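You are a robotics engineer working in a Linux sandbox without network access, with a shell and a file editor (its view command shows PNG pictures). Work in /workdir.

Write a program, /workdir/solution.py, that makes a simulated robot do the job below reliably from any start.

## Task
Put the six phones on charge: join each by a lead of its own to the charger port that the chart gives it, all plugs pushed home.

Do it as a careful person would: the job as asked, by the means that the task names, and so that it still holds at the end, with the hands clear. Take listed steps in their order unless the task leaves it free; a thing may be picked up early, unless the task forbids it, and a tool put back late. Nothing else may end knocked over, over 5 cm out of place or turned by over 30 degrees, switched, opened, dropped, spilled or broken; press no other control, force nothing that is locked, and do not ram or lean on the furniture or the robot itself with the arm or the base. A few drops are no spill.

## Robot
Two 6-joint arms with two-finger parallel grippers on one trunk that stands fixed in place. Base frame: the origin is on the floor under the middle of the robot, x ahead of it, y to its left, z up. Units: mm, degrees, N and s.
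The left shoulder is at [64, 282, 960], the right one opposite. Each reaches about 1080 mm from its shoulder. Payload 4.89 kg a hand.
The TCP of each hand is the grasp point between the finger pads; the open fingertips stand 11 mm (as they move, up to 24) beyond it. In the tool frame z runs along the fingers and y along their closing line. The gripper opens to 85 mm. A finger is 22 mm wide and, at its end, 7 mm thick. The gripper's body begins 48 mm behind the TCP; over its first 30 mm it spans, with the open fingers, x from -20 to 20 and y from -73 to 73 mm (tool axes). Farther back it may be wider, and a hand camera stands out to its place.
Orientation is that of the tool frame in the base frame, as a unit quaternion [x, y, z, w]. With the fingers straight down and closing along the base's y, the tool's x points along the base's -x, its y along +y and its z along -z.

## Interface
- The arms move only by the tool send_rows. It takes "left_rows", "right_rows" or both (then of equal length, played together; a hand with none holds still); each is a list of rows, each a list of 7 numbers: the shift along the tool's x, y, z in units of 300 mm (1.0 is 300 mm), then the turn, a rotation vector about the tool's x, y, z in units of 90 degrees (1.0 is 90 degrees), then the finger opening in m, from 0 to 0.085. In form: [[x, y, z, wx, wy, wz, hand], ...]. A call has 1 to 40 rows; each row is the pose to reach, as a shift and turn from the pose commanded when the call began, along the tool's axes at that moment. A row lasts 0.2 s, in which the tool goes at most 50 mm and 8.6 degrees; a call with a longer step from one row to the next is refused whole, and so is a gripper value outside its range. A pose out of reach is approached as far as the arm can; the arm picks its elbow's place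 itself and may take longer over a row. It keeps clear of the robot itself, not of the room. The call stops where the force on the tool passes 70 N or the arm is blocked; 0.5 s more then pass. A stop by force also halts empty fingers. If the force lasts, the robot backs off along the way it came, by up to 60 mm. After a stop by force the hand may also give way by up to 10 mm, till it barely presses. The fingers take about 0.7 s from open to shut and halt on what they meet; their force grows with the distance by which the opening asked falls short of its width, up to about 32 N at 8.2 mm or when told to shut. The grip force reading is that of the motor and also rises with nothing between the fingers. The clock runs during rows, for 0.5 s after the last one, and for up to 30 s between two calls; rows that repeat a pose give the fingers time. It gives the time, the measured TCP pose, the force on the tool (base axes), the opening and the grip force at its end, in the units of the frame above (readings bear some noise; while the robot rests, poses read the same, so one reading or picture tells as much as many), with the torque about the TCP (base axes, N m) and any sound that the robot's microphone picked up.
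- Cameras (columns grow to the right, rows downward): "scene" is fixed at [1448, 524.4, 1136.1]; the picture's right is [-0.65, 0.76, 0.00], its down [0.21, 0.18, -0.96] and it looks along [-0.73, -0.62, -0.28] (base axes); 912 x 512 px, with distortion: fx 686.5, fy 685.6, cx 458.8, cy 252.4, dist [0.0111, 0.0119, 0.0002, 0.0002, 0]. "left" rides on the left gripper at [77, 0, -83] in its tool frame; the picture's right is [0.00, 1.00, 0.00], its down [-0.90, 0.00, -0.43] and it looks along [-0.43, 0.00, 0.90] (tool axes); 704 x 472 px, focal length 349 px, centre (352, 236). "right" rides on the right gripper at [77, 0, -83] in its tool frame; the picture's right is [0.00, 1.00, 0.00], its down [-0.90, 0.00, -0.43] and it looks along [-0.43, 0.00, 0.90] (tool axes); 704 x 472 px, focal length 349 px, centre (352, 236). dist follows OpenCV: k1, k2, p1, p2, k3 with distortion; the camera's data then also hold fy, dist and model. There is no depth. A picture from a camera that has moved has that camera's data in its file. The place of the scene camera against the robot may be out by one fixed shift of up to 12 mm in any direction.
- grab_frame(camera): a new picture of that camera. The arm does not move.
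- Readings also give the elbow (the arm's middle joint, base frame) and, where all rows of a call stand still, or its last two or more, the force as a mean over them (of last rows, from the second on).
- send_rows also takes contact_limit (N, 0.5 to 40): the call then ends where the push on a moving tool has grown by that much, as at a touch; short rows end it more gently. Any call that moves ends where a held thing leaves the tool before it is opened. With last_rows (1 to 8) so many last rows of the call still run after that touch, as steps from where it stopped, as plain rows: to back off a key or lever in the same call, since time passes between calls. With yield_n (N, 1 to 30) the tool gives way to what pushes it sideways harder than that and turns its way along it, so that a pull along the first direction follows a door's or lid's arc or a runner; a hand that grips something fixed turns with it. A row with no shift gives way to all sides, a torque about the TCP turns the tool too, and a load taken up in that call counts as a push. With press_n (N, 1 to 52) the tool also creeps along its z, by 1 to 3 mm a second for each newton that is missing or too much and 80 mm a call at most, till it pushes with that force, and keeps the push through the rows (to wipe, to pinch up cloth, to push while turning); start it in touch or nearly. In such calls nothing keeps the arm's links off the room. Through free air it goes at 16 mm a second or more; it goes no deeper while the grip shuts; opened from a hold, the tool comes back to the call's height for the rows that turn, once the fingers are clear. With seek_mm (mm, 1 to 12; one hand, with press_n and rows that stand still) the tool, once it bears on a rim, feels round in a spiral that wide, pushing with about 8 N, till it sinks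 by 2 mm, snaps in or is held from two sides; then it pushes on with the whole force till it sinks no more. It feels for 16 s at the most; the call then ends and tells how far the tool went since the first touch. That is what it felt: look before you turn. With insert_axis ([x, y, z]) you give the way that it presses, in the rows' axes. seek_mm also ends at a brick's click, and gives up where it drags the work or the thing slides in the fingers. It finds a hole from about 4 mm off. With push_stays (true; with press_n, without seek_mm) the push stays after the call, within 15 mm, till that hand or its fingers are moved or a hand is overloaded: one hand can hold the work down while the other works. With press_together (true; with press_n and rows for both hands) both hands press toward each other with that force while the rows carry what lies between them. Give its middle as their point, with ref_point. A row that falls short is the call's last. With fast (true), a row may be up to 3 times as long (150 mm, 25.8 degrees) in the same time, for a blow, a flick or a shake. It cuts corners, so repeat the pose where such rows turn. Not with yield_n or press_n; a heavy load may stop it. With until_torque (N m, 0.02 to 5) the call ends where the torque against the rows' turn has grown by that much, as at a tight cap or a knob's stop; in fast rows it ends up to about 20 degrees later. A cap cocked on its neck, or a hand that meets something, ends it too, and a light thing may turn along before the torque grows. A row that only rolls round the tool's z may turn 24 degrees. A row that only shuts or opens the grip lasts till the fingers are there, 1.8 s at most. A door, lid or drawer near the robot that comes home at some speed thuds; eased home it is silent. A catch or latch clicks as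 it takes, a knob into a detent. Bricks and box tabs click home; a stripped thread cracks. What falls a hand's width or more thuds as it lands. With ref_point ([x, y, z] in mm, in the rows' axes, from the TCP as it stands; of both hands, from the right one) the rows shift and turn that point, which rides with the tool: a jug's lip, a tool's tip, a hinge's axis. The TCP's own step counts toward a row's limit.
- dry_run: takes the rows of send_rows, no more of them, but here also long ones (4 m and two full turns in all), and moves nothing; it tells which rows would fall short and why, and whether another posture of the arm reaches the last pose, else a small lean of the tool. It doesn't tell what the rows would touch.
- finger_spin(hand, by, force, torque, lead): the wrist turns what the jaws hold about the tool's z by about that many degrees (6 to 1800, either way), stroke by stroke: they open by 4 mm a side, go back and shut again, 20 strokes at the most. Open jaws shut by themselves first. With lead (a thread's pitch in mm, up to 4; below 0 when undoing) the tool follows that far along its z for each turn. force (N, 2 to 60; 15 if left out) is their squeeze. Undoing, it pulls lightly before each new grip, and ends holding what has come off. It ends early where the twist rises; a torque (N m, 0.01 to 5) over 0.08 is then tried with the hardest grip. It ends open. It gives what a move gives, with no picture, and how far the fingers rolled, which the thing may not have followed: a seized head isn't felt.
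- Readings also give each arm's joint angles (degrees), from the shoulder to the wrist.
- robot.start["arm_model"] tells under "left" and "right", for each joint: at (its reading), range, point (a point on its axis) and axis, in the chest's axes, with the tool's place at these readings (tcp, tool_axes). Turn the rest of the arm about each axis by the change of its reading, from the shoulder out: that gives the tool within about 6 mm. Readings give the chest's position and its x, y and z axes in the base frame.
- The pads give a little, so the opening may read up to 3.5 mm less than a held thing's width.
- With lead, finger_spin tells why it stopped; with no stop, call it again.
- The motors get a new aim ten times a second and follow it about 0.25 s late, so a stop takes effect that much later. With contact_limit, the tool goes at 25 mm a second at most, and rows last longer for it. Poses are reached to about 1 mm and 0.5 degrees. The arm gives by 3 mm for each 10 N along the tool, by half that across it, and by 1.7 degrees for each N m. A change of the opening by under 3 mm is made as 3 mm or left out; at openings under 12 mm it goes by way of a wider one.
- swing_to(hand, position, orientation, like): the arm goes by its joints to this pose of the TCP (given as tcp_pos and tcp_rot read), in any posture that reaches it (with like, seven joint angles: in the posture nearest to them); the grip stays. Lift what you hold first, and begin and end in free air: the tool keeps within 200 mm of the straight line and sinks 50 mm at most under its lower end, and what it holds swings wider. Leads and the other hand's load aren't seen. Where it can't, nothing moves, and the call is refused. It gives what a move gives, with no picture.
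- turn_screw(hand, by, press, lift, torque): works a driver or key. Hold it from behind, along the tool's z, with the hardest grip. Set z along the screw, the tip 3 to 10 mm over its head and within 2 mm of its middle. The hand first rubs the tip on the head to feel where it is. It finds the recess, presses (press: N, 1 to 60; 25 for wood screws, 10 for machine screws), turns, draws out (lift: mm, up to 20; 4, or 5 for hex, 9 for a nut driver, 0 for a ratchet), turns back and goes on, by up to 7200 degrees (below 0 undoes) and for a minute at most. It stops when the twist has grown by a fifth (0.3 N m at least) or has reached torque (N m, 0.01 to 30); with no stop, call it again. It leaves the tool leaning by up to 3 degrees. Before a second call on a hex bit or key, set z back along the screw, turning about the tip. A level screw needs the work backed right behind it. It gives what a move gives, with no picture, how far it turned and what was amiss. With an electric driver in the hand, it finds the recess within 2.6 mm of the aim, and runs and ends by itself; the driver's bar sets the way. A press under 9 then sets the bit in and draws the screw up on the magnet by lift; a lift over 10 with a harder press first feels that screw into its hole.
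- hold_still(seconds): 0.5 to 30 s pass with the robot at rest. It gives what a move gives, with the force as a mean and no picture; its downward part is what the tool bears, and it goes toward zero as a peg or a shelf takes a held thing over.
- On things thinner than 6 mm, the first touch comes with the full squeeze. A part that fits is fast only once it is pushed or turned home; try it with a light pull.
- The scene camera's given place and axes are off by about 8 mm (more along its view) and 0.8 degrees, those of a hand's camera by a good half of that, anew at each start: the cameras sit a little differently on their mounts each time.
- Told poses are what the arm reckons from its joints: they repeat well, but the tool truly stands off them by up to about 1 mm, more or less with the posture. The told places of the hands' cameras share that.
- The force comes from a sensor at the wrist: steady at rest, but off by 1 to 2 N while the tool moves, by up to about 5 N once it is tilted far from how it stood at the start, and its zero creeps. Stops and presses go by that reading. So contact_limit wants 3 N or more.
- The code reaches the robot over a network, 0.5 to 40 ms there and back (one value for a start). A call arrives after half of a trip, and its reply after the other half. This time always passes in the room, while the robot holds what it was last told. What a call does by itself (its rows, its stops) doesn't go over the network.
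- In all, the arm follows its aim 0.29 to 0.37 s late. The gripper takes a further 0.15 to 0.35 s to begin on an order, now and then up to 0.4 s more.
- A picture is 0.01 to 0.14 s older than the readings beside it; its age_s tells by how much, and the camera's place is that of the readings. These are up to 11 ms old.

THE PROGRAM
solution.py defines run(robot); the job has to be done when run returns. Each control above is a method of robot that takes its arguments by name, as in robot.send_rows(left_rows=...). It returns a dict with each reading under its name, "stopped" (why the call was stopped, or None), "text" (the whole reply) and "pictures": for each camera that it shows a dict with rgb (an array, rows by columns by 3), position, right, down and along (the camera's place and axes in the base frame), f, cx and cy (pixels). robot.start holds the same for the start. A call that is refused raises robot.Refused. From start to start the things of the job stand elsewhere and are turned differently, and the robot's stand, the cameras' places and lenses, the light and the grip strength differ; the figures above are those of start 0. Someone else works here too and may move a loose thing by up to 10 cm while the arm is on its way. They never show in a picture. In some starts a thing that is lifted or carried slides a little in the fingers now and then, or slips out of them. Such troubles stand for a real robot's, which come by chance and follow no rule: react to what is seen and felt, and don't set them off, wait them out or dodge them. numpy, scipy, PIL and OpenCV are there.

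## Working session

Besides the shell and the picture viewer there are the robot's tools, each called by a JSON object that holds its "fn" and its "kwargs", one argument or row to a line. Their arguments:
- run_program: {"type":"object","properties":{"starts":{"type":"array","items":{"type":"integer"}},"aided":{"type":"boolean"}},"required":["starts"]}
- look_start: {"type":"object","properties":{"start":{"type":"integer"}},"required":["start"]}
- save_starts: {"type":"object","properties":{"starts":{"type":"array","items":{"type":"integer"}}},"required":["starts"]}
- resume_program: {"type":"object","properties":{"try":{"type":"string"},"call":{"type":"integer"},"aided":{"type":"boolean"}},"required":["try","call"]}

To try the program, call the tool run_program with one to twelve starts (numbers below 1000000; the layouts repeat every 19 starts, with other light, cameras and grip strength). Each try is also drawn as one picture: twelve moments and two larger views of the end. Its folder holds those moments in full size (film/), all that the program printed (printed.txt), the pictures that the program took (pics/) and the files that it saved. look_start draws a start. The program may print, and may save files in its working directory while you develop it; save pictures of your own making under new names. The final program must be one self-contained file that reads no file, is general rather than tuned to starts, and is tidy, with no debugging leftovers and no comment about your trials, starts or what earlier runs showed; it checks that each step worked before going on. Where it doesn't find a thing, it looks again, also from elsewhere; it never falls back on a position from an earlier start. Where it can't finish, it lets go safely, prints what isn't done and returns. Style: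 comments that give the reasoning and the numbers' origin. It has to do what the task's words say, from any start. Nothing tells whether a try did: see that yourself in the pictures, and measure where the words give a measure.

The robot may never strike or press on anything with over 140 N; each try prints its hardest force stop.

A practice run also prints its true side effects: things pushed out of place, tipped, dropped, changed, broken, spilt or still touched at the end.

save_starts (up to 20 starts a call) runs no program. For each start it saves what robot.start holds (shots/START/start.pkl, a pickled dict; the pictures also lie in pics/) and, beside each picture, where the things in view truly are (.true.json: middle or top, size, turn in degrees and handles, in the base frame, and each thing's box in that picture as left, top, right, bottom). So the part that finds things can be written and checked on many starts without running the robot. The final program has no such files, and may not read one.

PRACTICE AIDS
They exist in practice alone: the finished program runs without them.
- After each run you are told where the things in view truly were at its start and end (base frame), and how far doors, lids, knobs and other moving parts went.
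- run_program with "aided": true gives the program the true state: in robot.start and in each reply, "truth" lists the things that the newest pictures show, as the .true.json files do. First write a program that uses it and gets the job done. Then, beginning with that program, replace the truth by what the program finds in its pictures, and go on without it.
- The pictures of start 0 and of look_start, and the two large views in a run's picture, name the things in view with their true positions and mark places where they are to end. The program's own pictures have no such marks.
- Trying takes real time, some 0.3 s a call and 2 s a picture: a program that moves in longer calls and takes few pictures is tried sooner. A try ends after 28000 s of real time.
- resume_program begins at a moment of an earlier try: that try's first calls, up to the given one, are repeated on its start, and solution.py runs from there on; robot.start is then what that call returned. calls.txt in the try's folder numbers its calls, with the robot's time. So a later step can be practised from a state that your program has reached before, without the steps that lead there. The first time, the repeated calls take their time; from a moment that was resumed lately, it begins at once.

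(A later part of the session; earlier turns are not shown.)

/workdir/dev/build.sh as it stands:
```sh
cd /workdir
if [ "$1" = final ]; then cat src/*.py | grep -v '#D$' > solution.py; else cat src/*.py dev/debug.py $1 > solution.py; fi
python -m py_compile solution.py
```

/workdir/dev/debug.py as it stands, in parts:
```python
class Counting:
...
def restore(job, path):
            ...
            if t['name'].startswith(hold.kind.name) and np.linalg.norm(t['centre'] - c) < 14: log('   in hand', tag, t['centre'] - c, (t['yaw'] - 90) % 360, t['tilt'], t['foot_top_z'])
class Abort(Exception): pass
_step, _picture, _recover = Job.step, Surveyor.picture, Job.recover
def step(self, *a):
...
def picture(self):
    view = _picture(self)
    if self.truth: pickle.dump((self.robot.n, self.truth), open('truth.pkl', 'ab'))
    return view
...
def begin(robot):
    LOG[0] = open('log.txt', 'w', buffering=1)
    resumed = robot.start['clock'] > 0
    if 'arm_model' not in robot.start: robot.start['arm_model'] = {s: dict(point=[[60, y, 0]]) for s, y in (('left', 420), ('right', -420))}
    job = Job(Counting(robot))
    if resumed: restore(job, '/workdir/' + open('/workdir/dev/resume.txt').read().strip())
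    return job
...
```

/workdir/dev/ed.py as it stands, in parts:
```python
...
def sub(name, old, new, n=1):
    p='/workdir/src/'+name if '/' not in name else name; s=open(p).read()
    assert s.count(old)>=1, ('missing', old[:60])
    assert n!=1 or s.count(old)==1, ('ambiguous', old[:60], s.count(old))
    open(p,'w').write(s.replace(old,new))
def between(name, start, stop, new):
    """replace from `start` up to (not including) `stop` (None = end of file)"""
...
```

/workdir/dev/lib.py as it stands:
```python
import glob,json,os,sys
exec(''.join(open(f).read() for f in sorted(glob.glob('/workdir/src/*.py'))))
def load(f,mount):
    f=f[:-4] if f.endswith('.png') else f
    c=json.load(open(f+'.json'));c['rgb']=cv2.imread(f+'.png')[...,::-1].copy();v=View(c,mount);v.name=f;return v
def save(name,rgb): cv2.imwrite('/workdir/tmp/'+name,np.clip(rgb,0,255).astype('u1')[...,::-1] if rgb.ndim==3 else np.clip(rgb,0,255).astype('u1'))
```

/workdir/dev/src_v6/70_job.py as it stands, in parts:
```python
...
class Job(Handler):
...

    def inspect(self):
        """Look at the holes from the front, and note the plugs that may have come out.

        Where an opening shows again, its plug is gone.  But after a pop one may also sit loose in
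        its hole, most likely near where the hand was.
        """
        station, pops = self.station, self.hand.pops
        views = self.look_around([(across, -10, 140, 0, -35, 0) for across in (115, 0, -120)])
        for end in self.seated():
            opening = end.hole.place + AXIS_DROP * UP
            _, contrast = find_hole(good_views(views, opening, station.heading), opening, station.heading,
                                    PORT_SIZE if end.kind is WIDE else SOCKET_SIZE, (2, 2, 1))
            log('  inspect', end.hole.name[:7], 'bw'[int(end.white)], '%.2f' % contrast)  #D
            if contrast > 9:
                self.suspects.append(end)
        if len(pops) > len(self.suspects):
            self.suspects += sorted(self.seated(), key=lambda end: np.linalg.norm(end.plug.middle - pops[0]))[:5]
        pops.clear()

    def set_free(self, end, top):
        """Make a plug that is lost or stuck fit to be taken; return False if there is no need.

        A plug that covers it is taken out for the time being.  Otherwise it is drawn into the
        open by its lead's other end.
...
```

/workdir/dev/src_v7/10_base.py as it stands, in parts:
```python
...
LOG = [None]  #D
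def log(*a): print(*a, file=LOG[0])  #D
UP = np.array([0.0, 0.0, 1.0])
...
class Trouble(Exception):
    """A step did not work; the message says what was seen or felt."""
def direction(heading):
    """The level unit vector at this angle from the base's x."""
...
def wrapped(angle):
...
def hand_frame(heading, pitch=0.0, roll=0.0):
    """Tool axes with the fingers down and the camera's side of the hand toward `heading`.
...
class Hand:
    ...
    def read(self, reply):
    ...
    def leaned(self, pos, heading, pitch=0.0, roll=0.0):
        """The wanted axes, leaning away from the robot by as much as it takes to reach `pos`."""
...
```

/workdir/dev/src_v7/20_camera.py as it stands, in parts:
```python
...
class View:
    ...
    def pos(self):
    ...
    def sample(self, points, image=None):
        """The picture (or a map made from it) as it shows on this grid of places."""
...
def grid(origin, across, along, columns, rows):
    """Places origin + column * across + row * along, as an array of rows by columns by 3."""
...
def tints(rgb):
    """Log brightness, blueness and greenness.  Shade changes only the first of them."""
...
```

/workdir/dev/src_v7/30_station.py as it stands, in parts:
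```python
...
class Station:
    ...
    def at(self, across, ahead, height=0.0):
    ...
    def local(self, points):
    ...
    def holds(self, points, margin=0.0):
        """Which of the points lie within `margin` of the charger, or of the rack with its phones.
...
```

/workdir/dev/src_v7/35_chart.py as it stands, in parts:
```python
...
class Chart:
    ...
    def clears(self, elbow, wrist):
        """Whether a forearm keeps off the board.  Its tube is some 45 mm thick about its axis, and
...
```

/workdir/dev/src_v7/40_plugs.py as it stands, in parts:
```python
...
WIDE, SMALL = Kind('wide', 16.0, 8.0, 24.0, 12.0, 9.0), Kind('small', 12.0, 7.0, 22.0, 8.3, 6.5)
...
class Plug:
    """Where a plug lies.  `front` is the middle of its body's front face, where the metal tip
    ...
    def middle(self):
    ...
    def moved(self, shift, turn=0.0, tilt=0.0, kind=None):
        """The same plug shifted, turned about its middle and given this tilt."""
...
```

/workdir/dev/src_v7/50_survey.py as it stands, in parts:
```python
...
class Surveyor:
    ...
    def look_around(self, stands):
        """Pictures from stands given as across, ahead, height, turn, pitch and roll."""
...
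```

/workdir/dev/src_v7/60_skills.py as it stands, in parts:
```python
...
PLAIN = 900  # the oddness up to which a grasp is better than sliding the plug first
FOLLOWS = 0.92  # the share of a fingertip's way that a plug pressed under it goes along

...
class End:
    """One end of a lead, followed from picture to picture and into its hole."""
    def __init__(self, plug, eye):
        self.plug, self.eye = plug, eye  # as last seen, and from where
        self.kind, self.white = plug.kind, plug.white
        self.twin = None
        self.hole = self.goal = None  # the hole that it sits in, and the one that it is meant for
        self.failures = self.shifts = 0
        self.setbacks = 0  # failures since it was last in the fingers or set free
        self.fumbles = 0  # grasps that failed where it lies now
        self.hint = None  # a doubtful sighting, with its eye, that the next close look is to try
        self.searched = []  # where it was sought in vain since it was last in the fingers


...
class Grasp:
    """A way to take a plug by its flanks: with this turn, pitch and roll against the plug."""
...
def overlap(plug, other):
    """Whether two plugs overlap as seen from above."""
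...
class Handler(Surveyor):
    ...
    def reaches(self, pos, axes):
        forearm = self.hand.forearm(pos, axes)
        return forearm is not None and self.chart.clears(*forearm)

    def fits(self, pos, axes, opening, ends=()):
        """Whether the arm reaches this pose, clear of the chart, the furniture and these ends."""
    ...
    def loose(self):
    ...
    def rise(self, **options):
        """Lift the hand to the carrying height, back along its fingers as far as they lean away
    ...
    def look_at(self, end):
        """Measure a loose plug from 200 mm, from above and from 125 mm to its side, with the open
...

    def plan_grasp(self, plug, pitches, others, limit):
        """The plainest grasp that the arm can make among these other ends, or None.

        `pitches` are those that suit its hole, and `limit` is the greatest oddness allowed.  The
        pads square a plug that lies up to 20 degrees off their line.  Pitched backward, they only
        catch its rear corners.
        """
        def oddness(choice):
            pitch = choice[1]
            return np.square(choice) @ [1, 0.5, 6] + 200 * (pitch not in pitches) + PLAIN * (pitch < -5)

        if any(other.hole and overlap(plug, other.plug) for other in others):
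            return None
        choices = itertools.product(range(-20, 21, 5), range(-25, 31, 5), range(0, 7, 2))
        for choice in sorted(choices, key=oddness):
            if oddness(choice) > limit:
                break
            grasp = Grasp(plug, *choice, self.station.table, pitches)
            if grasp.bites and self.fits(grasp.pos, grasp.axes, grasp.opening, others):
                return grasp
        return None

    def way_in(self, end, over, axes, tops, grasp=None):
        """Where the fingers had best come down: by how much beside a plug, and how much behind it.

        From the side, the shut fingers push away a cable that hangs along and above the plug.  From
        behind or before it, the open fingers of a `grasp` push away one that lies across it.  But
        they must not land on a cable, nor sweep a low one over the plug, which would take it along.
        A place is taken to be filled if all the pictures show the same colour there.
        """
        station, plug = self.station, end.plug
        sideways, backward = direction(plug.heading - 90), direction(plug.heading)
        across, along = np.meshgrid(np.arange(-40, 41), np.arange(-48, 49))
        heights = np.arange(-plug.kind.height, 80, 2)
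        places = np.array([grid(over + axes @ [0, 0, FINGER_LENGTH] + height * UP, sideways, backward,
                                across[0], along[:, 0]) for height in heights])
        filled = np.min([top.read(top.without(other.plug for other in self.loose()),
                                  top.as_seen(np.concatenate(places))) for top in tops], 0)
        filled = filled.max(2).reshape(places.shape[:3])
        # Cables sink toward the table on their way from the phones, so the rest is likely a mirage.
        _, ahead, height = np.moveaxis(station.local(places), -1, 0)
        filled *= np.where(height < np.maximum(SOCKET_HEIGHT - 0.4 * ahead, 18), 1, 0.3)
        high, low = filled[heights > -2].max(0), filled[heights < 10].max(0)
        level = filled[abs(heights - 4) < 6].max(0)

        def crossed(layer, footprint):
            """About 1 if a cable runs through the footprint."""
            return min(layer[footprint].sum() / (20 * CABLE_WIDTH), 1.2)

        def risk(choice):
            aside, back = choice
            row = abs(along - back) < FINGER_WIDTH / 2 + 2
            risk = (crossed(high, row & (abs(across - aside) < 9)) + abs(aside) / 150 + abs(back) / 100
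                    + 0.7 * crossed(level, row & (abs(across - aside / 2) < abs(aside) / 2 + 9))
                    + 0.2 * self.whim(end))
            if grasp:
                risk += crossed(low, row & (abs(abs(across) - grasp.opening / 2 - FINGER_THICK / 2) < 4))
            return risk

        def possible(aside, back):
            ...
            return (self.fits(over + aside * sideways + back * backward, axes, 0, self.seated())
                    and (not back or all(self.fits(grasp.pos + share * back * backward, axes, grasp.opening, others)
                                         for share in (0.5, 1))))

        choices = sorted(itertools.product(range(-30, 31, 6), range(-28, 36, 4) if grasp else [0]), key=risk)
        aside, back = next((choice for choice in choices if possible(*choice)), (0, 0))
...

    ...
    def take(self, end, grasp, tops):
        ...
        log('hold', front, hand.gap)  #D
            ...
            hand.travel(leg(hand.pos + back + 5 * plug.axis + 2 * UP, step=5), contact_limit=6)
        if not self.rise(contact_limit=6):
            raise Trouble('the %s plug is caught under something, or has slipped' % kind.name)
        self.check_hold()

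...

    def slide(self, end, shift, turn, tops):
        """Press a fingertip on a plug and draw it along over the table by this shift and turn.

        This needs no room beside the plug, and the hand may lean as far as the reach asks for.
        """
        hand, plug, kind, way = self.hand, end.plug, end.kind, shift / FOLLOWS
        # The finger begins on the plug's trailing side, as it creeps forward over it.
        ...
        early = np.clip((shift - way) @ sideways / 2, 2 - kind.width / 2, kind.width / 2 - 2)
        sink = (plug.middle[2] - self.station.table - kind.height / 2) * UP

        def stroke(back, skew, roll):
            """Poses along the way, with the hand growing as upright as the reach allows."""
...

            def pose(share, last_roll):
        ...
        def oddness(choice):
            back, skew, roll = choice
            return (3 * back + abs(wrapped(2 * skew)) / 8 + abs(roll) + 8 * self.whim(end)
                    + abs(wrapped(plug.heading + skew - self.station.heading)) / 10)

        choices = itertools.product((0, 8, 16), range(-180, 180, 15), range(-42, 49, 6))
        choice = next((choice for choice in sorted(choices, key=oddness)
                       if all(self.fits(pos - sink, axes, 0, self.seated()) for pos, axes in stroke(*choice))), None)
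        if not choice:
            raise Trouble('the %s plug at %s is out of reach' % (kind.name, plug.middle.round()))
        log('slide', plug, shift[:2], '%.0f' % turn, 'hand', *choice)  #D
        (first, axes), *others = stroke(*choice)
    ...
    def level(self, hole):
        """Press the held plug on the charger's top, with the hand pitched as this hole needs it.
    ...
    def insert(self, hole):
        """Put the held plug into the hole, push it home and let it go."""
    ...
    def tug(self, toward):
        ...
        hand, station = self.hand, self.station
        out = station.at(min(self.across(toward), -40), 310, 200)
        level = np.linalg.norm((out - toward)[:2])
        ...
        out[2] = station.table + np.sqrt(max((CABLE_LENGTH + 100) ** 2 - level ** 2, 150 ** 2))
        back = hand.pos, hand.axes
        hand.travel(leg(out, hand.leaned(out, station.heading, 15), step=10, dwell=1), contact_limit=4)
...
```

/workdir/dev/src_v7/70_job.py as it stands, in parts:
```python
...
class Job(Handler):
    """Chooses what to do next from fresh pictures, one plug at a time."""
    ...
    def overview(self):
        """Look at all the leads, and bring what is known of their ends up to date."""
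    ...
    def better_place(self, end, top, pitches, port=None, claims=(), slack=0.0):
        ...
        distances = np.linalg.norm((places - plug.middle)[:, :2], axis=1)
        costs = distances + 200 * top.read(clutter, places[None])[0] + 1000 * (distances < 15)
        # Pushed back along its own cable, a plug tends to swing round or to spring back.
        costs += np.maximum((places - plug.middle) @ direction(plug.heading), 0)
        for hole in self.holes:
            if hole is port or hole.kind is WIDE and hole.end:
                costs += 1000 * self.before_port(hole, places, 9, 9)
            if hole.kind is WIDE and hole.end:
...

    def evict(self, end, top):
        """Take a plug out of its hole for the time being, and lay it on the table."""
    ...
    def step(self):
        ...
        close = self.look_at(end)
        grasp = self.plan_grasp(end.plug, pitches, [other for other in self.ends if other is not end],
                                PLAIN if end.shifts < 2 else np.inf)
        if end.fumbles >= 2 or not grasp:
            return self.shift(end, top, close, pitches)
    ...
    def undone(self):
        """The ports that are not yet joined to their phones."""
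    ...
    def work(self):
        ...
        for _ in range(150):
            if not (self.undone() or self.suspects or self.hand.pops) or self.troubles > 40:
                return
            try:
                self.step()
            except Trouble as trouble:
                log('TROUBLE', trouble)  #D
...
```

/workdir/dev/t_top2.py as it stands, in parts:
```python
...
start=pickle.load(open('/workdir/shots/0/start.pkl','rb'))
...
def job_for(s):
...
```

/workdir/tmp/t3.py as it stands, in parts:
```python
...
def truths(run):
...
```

```bash
cd /workdir; cat > tmp/ed1.py <<'E'
import sys; sys.path.insert(0,'/workdir/dev')
from ed import *
# 1 forearm against the rack
sub(K,'''        forearm = self.hand.forearm(pos, axes)
        return forearm is not None and self.chart.clears(*forearm)
''','''        """Whether the arm gets to this pose.  Leaning far, it would bring the housing of its
        wrist, which stands out by 70 mm, down on the phones."""
        forearm = self.hand.forearm(pos, axes)
        return (forearm is not None and self.chart.clears(*forearm)
                and not self.station.holds(forearm[1], 70))
''')
sub(K,"range(-180, 180, 15), range(-42, 49, 6))","range(-180, 180, 15), range(-42, 49, 3))")
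sub(K,"(3 * back + abs(wrapped(2 * skew)) / 8 + abs(roll) + 8","(3 * back + abs(wrapped(2 * skew)) / 8 + abs(roll) + 8")
# shoving grasp
between(K,"    def plan_grasp(self","    def way_in(",'''    def plan_grasp(self, plug, pitches, others, limit, shove=False):
        """The plainest grasp that the arm can make among these other ends, or None.

        `pitches` are those that suit its hole, and `limit` is the greatest oddness allowed.  The
        pads square a plug that lies up to 20 degrees off their line.  Pitched backward, they only
        catch its rear corners.  With `shove` the fingers may push a loose plug out of their way.
        """
        def oddness(choice):
            pitch = choice[1]
            return np.square(choice) @ [1, 0.5, 6] + 200 * (pitch not in pitches) + PLAIN * (pitch < -5)

        if any(other.hole and overlap(plug, other.plug) for other in others):
            return None
        choices = itertools.product(range(-20, 21, 5), range(-25, 31, 5), range(0, 7, 2))
        for choice in sorted(choices, key=oddness):
            if oddness(choice) > limit:
                break
            grasp = Grasp(plug, *choice, self.station.table, pitches)
            if grasp.bites and any(self.lands(grasp, back * direction(plug.heading), others)
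                                   for back in (LANDINGS if shove else [0])):
                return grasp
        return None

    def lands(self, grasp, offset, others):
        """Whether the open fingers can come down so far from a grasp, clear of the other ends,
        and slide from there to the grasp without meeting one that sits in a hole."""
        seated = [other for other in others if other.hole]
        return (self.fits(grasp.pos + offset, grasp.axes, grasp.opening, others)
                and all(self.fits(grasp.pos + share * offset, grasp.axes, grasp.opening, seated)
                        for share in (0, 0.5) * offset.any()))

''')
sub(K,"FOLLOWS = 0.92","LANDINGS = range(-44, 36, 4)  # how far behind a grasp the open fingers may come down\nFOLLOWS = 0.92")
sub(K,'''                    and (not back or all(self.fits(grasp.pos + share * back * backward, axes, grasp.opening, others)
                                         for share in (0.5, 1))))
''','''                    and (not grasp or self.lands(grasp, back * backward, others)))
''')
sub(K,"range(-28, 36, 4) if grasp else [0])","LANDINGS if grasp else [0])")
sub(K,"across, along = np.meshgrid(np.arange(-40, 41), np.arange(-48, 49))","across, along = np.meshgrid(np.arange(-40, 41), np.arange(-58, 49))")
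# 2 strands near the charger
sub(K,'''        _, ahead, height = np.moveaxis(station.local(places), -1, 0)
''','''        beside, ahead, height = np.moveaxis(station.local(places), -1, 0)
''')
sub(K,'''        level = filled[abs(heights - 4) < 6].max(0)
''','''        level = filled[abs(heights - 4) < 6].max(0)
        # Close to the phones their cables do not show against the charger; yet caught on its edge
        # there, a cable would lever its plug out.
        for other in self.seated():
            high += ((other.kind is SMALL) & (ahead[0] < 45)
                     & (abs(beside[0] - self.across(other.hole.place)) < 8))
''')
# 6 false stop of the first rise
sub(K,'''        if not self.rise(contact_limit=6):
            raise Trouble('the %s plug is caught under something, or has slipped' % kind.name)
''','''        # A stop at the very start comes from a cable under a fingertip, not from one over the plug.
        low = hand.pos[2] + 8
        if not (self.rise(contact_limit=6) or hand.pos[2] < low and self.rise(contact_limit=6)):
            raise Trouble('the %s plug is caught under something, or has slipped' % kind.name)
''')
# 4 tug
between(K,"        out = station.at(min(self.across(toward), -40), 310, 200)","        back = hand.pos, hand.axes",'''        out = station.at(min(self.across(toward), -40), 260, 0)
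        # The other plug begins to follow when the two are 250 mm apart, and is to come 80 mm.
        out[2] += np.sqrt(max(330 ** 2 - np.linalg.norm((out - toward)[:2]) ** 2, 150 ** 2))
''')
# job: grasp order, growing slides, distance from the charger
sub(J,'''        grasp = self.plan_grasp(end.plug, pitches, [other for other in self.ends if other is not end],
                                PLAIN if end.shifts < 2 else np.inf)
''','''        plan = functools.partial(self.plan_grasp, end.plug, pitches,
                                 [other for other in self.ends if other is not end])
        grasp = plan(PLAIN) or plan(PLAIN, shove=True) or end.shifts >= 2 and plan(np.inf)
''')
sub(J,"        costs = distances + 200 * top.read(clutter, places[None])[0] + 1000 * (distances < 15)\n",
'''        costs = distances + 200 * top.read(clutter, places[None])[0]
        # A plug that keeps springing back is slid farther each time.
        costs += 1000 * (distances < 15 + 10 * np.clip(end.shifts - 2, 0, 4))
        # Close to the charger, the cables from the phones hang in the hand's way.
        costs += np.maximum(55 - station.local(places)[:, 1], 0)
''')
# 3 inspection
open('/workdir/src/'+P,'a').write('''


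def as_seated(plug, views):
    """How a plug that is to sit in a hole really stands; its score is the sharpness of its flanks.

    Averaged along the body, the flanks are sharpest at the true turn, whatever lies behind them.
    A tilt shows as a turn to those views that see the plug from aside.
    """
    kind = plug.kind
    columns = np.arange(-kind.width / 2 - 6, kind.width / 2 + 6.1, 0.25)
    maps = [tints(view.rgb)[..., :2] for view in views]
    trials = []
    for turn, tilt in itertools.product(range(-14, 15), range(-12, 13, 3)):
        trial = Plug(kind, plug.front, plug.heading + turn, plug.white, 0.0, tilt)
        across = direction(trial.heading - 90)
        places = grid(trial.front, across, trial.axis, columns, np.arange(3, kind.length - 2))
        for view, tint in zip(views, maps):
            sight = trial.middle - view.pos
            flank = kind.width / 2 + 0.4 * kind.height * abs(sight @ across / sight[2])
            profile = view.sample(places, tint).mean(0)
            edges = np.linalg.norm(profile[4:] - profile[:-4], axis=1)
            left, right = (edges[abs(side * columns[2:-2] - flank) < 2].max() for side in (-1, 1))
            trial.score += np.sqrt(left * right) / len(views)
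        trials.append(trial)
    # Where the views cannot tell, the plug is taken to be level.
    return max(trials, key=lambda trial: trial.score * (1 - abs(trial.tilt) / 300))
''')
sub(K,"        self.searched = []  # where","        self.doubts = 0  # how often it was put in afresh because it looked askew\n        self.searched = []  # where")
sub(J,'''    def evict(self, end, top):''','''    def inspect(self):
        """Look at the seated plugs from close by, and suspect the one that stands most askew.

        A plug that is fast has 2 degrees of play sideways and 4 up and down; one that was levered
        out of its seat, which makes no sound, stands 6 degrees askew or more.
        """
        views = self.look_around([(across, -25, 150, 0, 0, 0) for across in range(-230, 200, 70)])
        worst = 1.0
        for end in self.seated():
            nearest = sorted(views, key=lambda view: abs(self.across(view.pos) - self.across(end.hole.place)))
            plug = as_seated(Plug(end.kind, end.hole.place, self.station.heading, end.white, 1.0), nearest[:3])
            skew = np.hypot(wrapped(plug.heading - self.station.heading) / 3.8, plug.tilt / 9)
            # The flanks of a black plug in deep shade still score 0.3.
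            amiss = skew if plug.score > 0.2 else 1.5
            log('inspect', end.hole.name, plug, '%.2f' % amiss, [(t['yaw'], t['tilt']) for t in self.truths(end.hole.place + 7 * self.station.ahead)])  #D
            if amiss > worst and end.doubts < 2:
                worst, self.suspects = amiss, [end]
                end.plug = Plug(end.kind, end.plug.front, plug.heading, end.white, 1.0)
        for end in self.suspects:
            end.doubts += 1
        return not self.suspects

    def evict(self, end, top):''')
sub(J,'''            if not (self.undone() or self.suspects or self.hand.pops) or self.troubles > 40:
                return
            try:
                self.step()
''','''            try:
                if self.troubles > 40 or not (self.undone() or self.suspects or self.hand.pops) and self.inspect():
                    return
                self.step()
''')
sub('/workdir/dev/debug.py',"    if self.truth: pickle.dump","    self.all_truth = getattr(self, 'all_truth', [])[-7:] + [self.truth]\n    if self.truth: pickle.dump")
sub('/workdir/dev/debug.py',"class Abort","def truths(job, c): return [t for T in job.all_truth for t in T if 'plug' in t['name'] and np.linalg.norm(t['centre'] - c) < 6][-1:]\nJob.truths = truths\nclass Abort")
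E
python tmp/ed1.py; sed -i 's/for share in (0, 0.5) \* offset.any()))/for share in ((0, 0.5) if offset.any() else ())))/' src/60_skills.py; sh dev/build.sh
cat > tmp/t4.py <<'E'
exec(open('/workdir/dev/t_top2.py').read().split("if __name__")[0])
import time
class Stop(Exception): pass
def attempt(j,xy,h):
    st=j.station; plug=Plug(WIDE,np.array([*xy,st.table+4.]),h,True,1); plug=plug.moved(np.append(xy,st.table+4)+4.5*direction(h)-plug.middle)
    end=End(plug,None); out=[]
    globals()['log']=lambda *a: out.append(a)
    def wi(*a,**k): raise Stop
    j.way_in=wi; t=time.time()
    try: j.slide(end,np.array([-79.,8,0]),0,None)
    except Stop: return out[-1][-3:], round(time.time()-t,1)
    except Trouble as e: return str(e)
for s in range(8): print(s,job_for(s).station.origin)
for s,xy,h in [(0,(1049,-54),88),(0,(1053,-54),88),(0,(1057,-50),88),(3,(1035,-13),115),(3,(1039,-10),115),(0,(1008,32),120),(0,(1011,50),104),(0,(1015,54),104),(1,(1025,-8),108),(7,(992,55),64),(4,(1059,-183),94),(0,(1036,-53),90)]:
    print(s,xy,h,attempt(job_for(s),xy,h))
j=job_for(5); st=j.station
for s in range(8):
  j=job_for(s); st=j.station
  print(s,[int(j.reaches(p:=st.at(a,-25,150),j.hand.leaned(p,st.heading))) for a in range(-230,200,70)],[round(np.degrees(np.arcsin(j.hand.leaned(st.at(a,-25,150),st.heading)[0,2]))) for a in range(-230,200,70)])
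E
python tmp/t4.py
```

```text
0 [795.6 -76.3 740. ]
1 [ 795.7 -123.7  740. ]
2 [ 795.9 -123.2  740. ]
3 [795.4 -76.1 740. ]
4 [ 796.1 -172.1  740. ]
5 [794.6 -74.3 740. ]
6 [ 795.9 -123.   740. ]
7 [793.6 -75.7 740. ]
0 (1049, -54) 88 the wide plug at [1049.  -50.  744.] is out of reach
0 (1053, -54) 88 the wide plug at [1053.  -50.  744.] is out of reach
0 (1057, -50) 88 the wide plug at [1057.  -46.  744.] is out of reach
3 (1035, -13) 115 ((0, 15, 42), 0.1)
3 (1039, -10) 115 the wide plug at [1037.   -6.  744.] is out of reach
0 (1008, 32) 120 ((0, 0, 39), 0.1)
0 (1011, 50) 104 the wide plug at [1010.   54.  744.] is out of reach
0 (1015, 54) 104 the wide plug at [1014.   58.  744.] is out of reach
1 (1025, -8) 108 ((0, 0, 39), 0.1)
7 (992, 55) 64 ((0, 45, 39), 0.2)
4 (1059, -183) 94 ((0, 0, 30), 0.0)
0 (1036, -53) 90 ((0, 15, 36), 0.1)
0 [1, 1, 1, 1, 1, 1, 1] [0, 0, 0, 0, 0, 4, 20]
1 [1, 1, 1, 1, 1, 1, 1] [0, 0, 0, 0, 0, 0, 16]
2 [1, 1, 1, 1, 1, 1, 1] [0, 0, 0, 0, 0, 0, 16]
3 [1, 1, 1, 1, 1, 1, 1] [0, 0, 0, 0, 0, 4, 20]
4 [1, 1, 1, 1, 1, 1, 1] [0, 0, 0, 0, 0, 0, 12]
5 [1, 1, 1, 1, 1, 1, 1] [0, 0, 0, 0, 0, 4, 20]
6 [1, 1, 1, 1, 1, 1, 1] [0, 0, 0, 0, 0, 0, 16]
7 [1, 1, 1, 1, 1, 1, 1] [0, 0, 0, 0, 0, 4, 20]
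```

```bash
cd /workdir; sed -n 133,137p runs/034_start66/calls.txt | cut -c1-400; sed -n 146,150p runs/034_start66/calls.txt | cut -c1-400; ls runs/034_start66/film; sed -n 225,240p runs/034_start66/log.txt | cut -c1-200; cat > tmp/t5.py <<'E'
exec(open('/workdir/dev/t_top2.py').read().split("if __name__")[0])
j=job_for(0)
for p,h,r in [((1041.7,-46.8,793.2),90,48),((1043.8,-46.1,806.7),90,48),((1038.6,-49.9,769.4),90,48),((1012.6,-49.8,792.8),90,48),((1033.2,-46.7,790.8),90,48)]:
    print(p,j.hand.forearm(np.array(p),hand_frame(h,0,r)))
print(j.hand.shoulder, start['arm_model']['right'])
E
python tmp/t5.py; grep -A6 '^slide' runs/034_start66/log.txt | tail -24 | cut -c1-200
```

```text
133 239.1 s send_rows
134 241.7 s send_rows
135 242.9 s send_rows
136 244.9 s send_rows
137 247.5 s send_rows
146 261.9 s grab_frame
147 264.8 s send_rows
148 267.2 s send_rows
149 269.8 s send_rows
150 271.0 s send_rows
00_0s.png
01_38s.png
02_65s.png
03_104s.png
04_131s.png
05_188s.png
06_239s.png
07_332s.png
08_418s.png
09_575s.png
10_675s.png
11_766s.png
   truth wide white plug [-0.3  0.1  1.5] 88.0 tilt 0
  other 0.65
slide ww(1049,-50,89 q0.75) [-79.6   7.9] 3 hand 0 0 48
  way 0 0 0.00 of 0.00
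    r 9 aim [1012.3  -48.9  792.8] at [1013.1  -48.4  792.8] F [1.2 1.  0.2] gap 0.0 t 239.1  
    r 10 aim [1038.3  -49.4  769.4] at [1038.9  -46.5  789.5] F [ 0.5  0.9 -0.1] gap 0.0 t 241.7  
TROUBLE the way to the wide plug is barred
    r 1 aim [1038.9  -46.5  789.5] at [1039.4  -45.1  790. ] F [0.7 0.9 0.6] gap 10.0 t 242.9  
    r 6 aim [963.2 -45.2 855.3] at [963.8 -48.5 836. ] F [0.9 1.  0.5] gap 10.0 t 244.9  
-- state 136
    r 10 aim [ 759.1   17.7 1028.5] at [ 758.2   19.2 1029.3] F [-0.8 -0.2 -0.1] gap 84.8 t 247.5  
  picture 138
    r 5 aim [589.1  12.6 998.5] at [590.   11.2 998.3] F [ 0.  -0.2  0.5] gap 84.8 t 252.6  
  picture 140
    r 7 aim [849.1  -7.2 988.5] at [848.9  -6.1 987.8] F [-0.9 -0.6 -0.3] gap 84.8 t 254.7  
  picture 142
(1041.7, -46.8, 793.2) (array([ 467.7, -301.2,  973.5]), array([ 833.7, -194.4,  882.2]))
(1043.8, -46.1, 806.7) None
(1038.6, -49.9, 769.4) (array([ 468.1, -302.1,  966.1]), array([ 830.2, -197.4,  858.4]))
(1012.6, -49.8, 792.8) (array([ 460.4, -300.6, 1036.9]), array([ 805.4, -197.6,  881.9]))
(1033.2, -46.7, 790.8) (array([ 466.2, -300.3,  995.1]), array([ 825.5, -194.4,  879.8]))
[  59.9 -420.1  959.9] {'at': [5.92, 18.9, 0.0, 81.74, 100.7, 90.11, 5.88], 'range': [[-170.0, 170.0], [-95.0, 112.0], [0.0, 0.0], [2.0, 164.0], [-66.0, 273.0], [-170.0, 170.0], [-175.0, 175.0]], 'point': [[60.0, -420.0, 0.0], [45.8, -282.7, 0.0], [45.8, -282.7, 0.0], [196.2, -398.8, 402.1], [579.4, -359.1, 329.7], [566.3, -232.8, 329.7], [665.9, -222.6, 229.7]], 'axis': [[0.0, 0.0, 1.0], [-0.1032, 0.9947, 0.0], [0.0, 0.0, 0.0], [-0.1032, 0.9947, 0.0], [0.1032, -0.9947, 0.0], [-0.9947, -0.1032, -0.001], [0.0012, -0.0018, -1.0]], 'slides': [False, False, False, False, False, False, False], 'tcp': [666.1, -222.9, 87.7], 'tool_axes': [[-1.0, -0.0007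, -0.0012], [-0.0007, 1.0, -0.0018], [0.0012, -0.0018, -1.0]]}
--
slide ww(1049,-49,90 q0.75) [-70.8  37.3] 1 hand 0 0 48
  way -6 0 0.11 of 0.32
    r 9 aim [1005.6  -49.7  792.8] at [1005.3  -50.1  793.7] F [0.8 0.5 0.4] gap 0.0 t 292.8  
    r 12 aim [1037.6  -49.5  769.4] at [1033.2  -46.7  790.8] F [0.2 1.1 0.7] gap 0.0 t 295.1 stopped in row 10 (right hand): the arm was blocked (forearm on someth 
    r 11 aim [1037.6  -49.5  769.4] at [1037.4  -46.   796.8] F [0.2 0.7 0.6] gap 0.0 t 296.9 stopped in row 7 (right hand): the arm was blocked (forearm on somethi 
TROUBLE the way to the wide plug is barred
    r 1 aim [1037.4  -46.   796.8] at [1036.5  -46.3  796. ] F [0.9 0.8 0.4] gap 10.0 t 298.2  
--
slide ww(1046,-54,129 q0.77) [-79.7   6.9] -13 hand 0 -30 42
  way 0 0 0.23 of 0.49
    r 8 aim [1013.   -57.7  796.8] at [1013.2  -57.2  797.3] F [0.9 0.1 0.1] gap 0.0 t 366.6  
    r 11 aim [1036.2  -54.1  770.8] at [1035.8  -54.1  770.6] F [0.2 0.7 0.9] gap 0.0 t 369.4  
    r 4 aim [1036.2  -54.1  762.8] at [1036.8  -53.8  768.3] F [-0.4  0.7  1.6] gap 0.0 t 370.9 stopped in row 4 (right hand): the force on the tool changed by as muc 
  pressed -1.710949188720815
    r 40 aim [970.5 -45.8 769.8] at [970.4 -46.  770.9] F [ 2.9 -0.5  4.2] gap 0.0 t 379.6  
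--
slide ww(965,-49,127 q0.77) [-55.8   7.7] -22 hand 0 -30 18
  way -6 0 0.56 of 0.47
    r 5 aim [948.7 -53.  807.2] at [948.2 -52.8 808.1] F [-0.6  0.4  0.6] gap 0.0 t 405.2  
    r 12 aim [964.2 -48.1 773.9] at [965.  -48.5 772.9] F [-0.3  0.3  0.1] gap 0.0 t 408.2  
    r 4 aim [964.2 -48.1 765.9] at [964.9 -48.5 771.4] F [-0.3  0.3  0.5] gap 0.0 t 409.6 stopped in row 4 (right hand): the force on the tool changed by as muc 
  pressed -1.6785001714944883
    r 37 aim [908.7 -40.2 775.1] at [908.5 -39.4 774.4] F [-0.3  0.5 -0.8] gap 0.0 t 417.6  
```

View /workdir/runs/034_start66/film/06_239s.png

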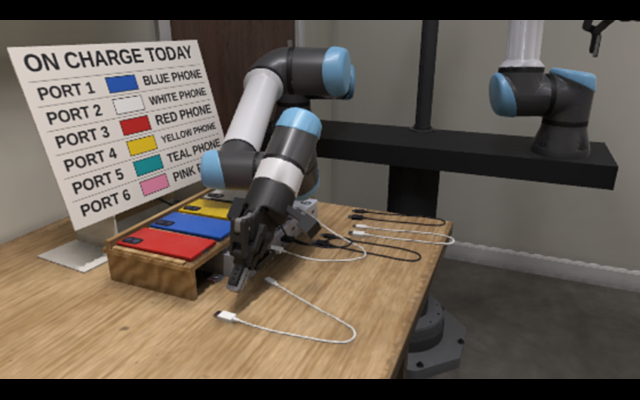

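```bash
cd /workdir; cat > tmp/ed2.py <<'E'
import sys; sys.path.insert(0,'/workdir/dev')
from ed import *
sub(K,"    def slide(self, end, shift, turn, tops):","    def slide(self, end, shift, turn, tops, by_edge=False):")
sub(K,'''        This needs no room beside the plug, and the hand may lean as far as the reach asks for.
''','''        This needs no room beside the plug, and the hand may lean as far as the reach asks for.
        A plug at the very limit of that is first drawn a short way `by_edge`, its nearest one.
''')
sub(K,'''        sink = (plug.middle[2] - self.station.table - kind.height / 2) * UP

        def stroke''','''        if by_edge:
            early = np.copysign(kind.width / 2 - 2.5, shift @ sideways)
        sink = (plug.middle[2] - self.station.table - kind.height / 2) * UP

        def stroke''')
sub(K,"        choices = itertools.product((0, 8, 16), range(-180, 180, 15), range(-42, 49, 3))\n",
'''        choices = (itertools.product((0, -7), range(-180, 180, 5), range(36, 49)) if by_edge else
                   itertools.product((0, 8, 16), range(-180, 180, 15), range(-42, 49, 3)))
''')
sub(K,'''        if not choice:
            raise Trouble('the %s plug at''','''        if not choice and not by_edge:
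            return self.slide(end, shift * min(22 / np.linalg.norm(shift), 1), 0, tops, by_edge=True)
        if not choice:
            raise Trouble('the %s plug at''')
sub(K,"return (3 * back + abs","return (3 * abs(back) + abs")
E
python tmp/ed2.py; sed -i 's/(0,(1036,-53),90)\]/(0,(1036,-53),90),(0,(1020,58),104),(0,(1061,-50),88)]/' tmp/t4.py; python tmp/t4.py | sed -n 9,22p
```

```text
0 (1049, -54) 88 ((0, 5, 40), 1.0)
0 (1053, -54) 88 ((0, 15, 39), 1.0)
0 (1057, -50) 88 ((0, 15, 41), 1.0)
3 (1035, -13) 115 ((0, 15, 42), 0.2)
3 (1039, -10) 115 ((0, 0, 38), 0.9)
0 (1008, 32) 120 ((0, 0, 39), 0.1)
0 (1011, 50) 104 ((0, 5, 39), 0.9)
0 (1015, 54) 104 ((0, 10, 41), 1.0)
1 (1025, -8) 108 ((0, 0, 39), 0.1)
7 (992, 55) 64 ((0, 45, 39), 0.2)
4 (1059, -183) 94 ((0, 0, 30), 0.0)
0 (1036, -53) 90 ((0, 15, 36), 0.1)
0 (1020, 58) 104 the wide plug at [1019.   62.  744.] is out of reach
0 (1061, -50) 88 ((-7, 15, 41), 1.5)
```

```bash
cd /workdir; cat > tmp/ed3.py <<'E'
import sys; sys.path.insert(0,'/workdir/dev')
from ed import *
sub(K,"tops, by_edge=False):","tops, nearer=0):")
sub(K,"A plug at the very limit of that is first drawn a short way `by_edge`, its nearest one.","A plug at the very limit of that is first drawn a short way, and pressed so much `nearer`.")
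sub(K,'''        if by_edge:
            early = np.copysign(kind.width / 2 - 2.5, shift @ sideways)
''','''        early += np.copysign(nearer, shift @ sideways)
''')
sub(K,"range(36, 49)) if by_edge else","range(36, 49)) if nearer else")
sub(K,'''        if not choice and not by_edge:
            return self.slide(end, shift * min(22 / np.linalg.norm(shift), 1), 0, tops, by_edge=True)
''','''        if not choice and nearer < kind.width / 2 - 3:
            return self.slide(end, shift * min(22 / np.linalg.norm(shift), 1), 0, tops, nearer + 1.5)
''')
sub(K,"'hand', *choice)","'near', nearer, 'hand', *choice)")
E
python tmp/ed3.py; sed -i 's/out\[-1\]\[-3:\]/out[-1][-5:]/' tmp/t4.py; python tmp/t4.py | sed -n 9,22p; sh dev/build.sh
```

```text
0 (1049, -54) 88 ((1.5, 'hand', 0, 10, 40), 0.9)
0 (1053, -54) 88 ((1.5, 'hand', 0, 15, 41), 0.9)
0 (1057, -50) 88 ((1.5, 'hand', -7, 20, 41), 1.4)
3 (1035, -13) 115 ((0, 'hand', 0, 15, 42), 0.1)
3 (1039, -10) 115 ((1.5, 'hand', 0, 0, 40), 0.9)
0 (1008, 32) 120 ((0, 'hand', 0, 0, 39), 0.1)
0 (1011, 50) 104 ((1.5, 'hand', 0, 10, 41), 0.9)
0 (1015, 54) 104 ((3.0, 'hand', -7, 20, 42), 2.8)
1 (1025, -8) 108 ((0, 'hand', 0, 0, 39), 0.1)
7 (992, 55) 64 ((0, 'hand', 0, 45, 39), 0.2)
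4 (1059, -183) 94 ((0, 'hand', 0, 0, 30), 0.0)
0 (1036, -53) 90 ((0, 'hand', 0, 15, 36), 0.1)
0 (1020, 58) 104 the wide plug at [1019.   62.  744.] is out of reach
0 (1061, -50) 88 ((6.0, 'hand', -7, 20, 41), 6.2)
```

```bash
cd /workdir; cat > tmp/t6.py <<'E'
exec(open('/workdir/dev/off.py').read()); exec(open('/workdir/dev/debug.py').read())
import time
start=pickle.load(open('/workdir/shots/0/start.pkl','rb'))
class R: pass
def job_at(run,n):
    r=R(); r.start=start; r.Refused=ValueError; j=Job(Counting(r)); restore(j,'/workdir/runs/%s/state_%03d.pkl'%(run,n)); return j
LOG[0]=sys.stdout
if __name__=='__main__':
  run='034_start46'
  for n,pics,xy in [(133,(141,143),(895,14)),(163,(171,173),(891,1)),(223,(231,233),(874,-4)),(279,(287,289),(885,-5)),(335,(339,341),(888,-9))]:
    j=job_at(run,n); views=[load(pic(run,c),j.mount) for c in range(n+2,pics[0],2)]
    it=iter(views); j.look_around=lambda stands:[next(it) for _ in stands]; LOG[0]=open('/dev/null','w'); j.overview()
    end=min(j.loose(),key=lambda e:np.linalg.norm(e.plug.middle[:2]-xy)); it2=iter([load(pic(run,c),j.mount) for c in pics]); j.look_from=lambda *a:next(it2); j.truth=[]
    tops=j.look_at(end); LOG[0]=sys.stdout
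    t=time.time(); others=[o for o in j.ends if o is not end]; g=j.plan_grasp(end.plug,[0,5,10,15],others,PLAIN); t1=time.time(); g2=j.plan_grasp(end.plug,[0,5,10,15],others,PLAIN,shove=True)
    print(n,end.plug,end.twin.plug,g and (g.turn,g.pitch,g.roll),g2 and (g2.turn,g2.pitch,g2.roll),'%.1f %.1f'%(t1-t,time.time()-t1))
    if g2: j.way_in(end,g2.pos+9*UP,g2.axes,tops,g2)
  j=job_at('034_start66',394); j.all_truth=[]
  j.look_around=lambda stands:[load(pic('034_start66',c),j.mount) for c in (415,396,376)]
  t=time.time(); print(j.inspect(),time.time()-t)
E
python tmp/t6.py
```

```text
133 sb(894,15,134 q0.65) wb(907,27,155 q0.66) None (0, -5, 4) 0.0 0.1
  way -18 32 1.47 of 0.49
163 sb(890,2,123 q0.60 z743.6 t5.5) wb(903,14,141 q0.64) None (0, 0, 4) 0.1 0.0
  way -12 32 1.51 of 1.29
223 wb(873,-3,132 q0.56) sb(859,-7,105 q0.52) None (-5, 0, 2) 0.1 0.1
  way 0 -28 0.38 of 0.52
279 wb(885,-4,133 q0.63) sb(859,-7,105 q0.71) None (0, 0, 2) 0.1 0.0
  way 0 -4 1.24 of 1.20
335 wb(886,-7,134 q0.73) sb(866,-15,109 q0.63) None (0, -5, 2) 0.1 0.3
  way 0 -16 0.17 of 0.05
inspect port 1 ww(914,-65,91 q0.42 z764.6 t0.0) 0.26 []
inspect phone 5 in the rack sw(910,-115,97 q0.21 z809.9 t12.0) 2.27 []
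inspect port 2 ww(866,-65,89 q0.46 z764.6 t0.0) 0.26 []
inspect phone 3 in the rack sw(756,-115,88 q0.64 z809.9 t12.0) 1.43 []
inspect port 6 ww(675,-65,88 q0.51 z764.6 t0.0) 0.53 []
inspect phone 2 in the rack sw(678,-115,85 q0.59 z809.9 t12.0) 1.87 []
inspect port 5 wb(723,-65,88 q0.26 z764.6 t0.0) 0.53 []
inspect port 4 wb(770,-65,90 q0.40 z764.6 t0.0) 0.00 []
inspect phone 4 in the rack sb(833,-114,89 q0.39 z807.6 t0.0) 0.26 []
inspect port 3 wb(818,-65,92 q0.36 z767.1 t12.0) 1.43 []
inspect phone 6 in the rack sb(988,-114,97 q0.25 z808.7 t6.0) 1.96 []
False 13.849347352981567
```

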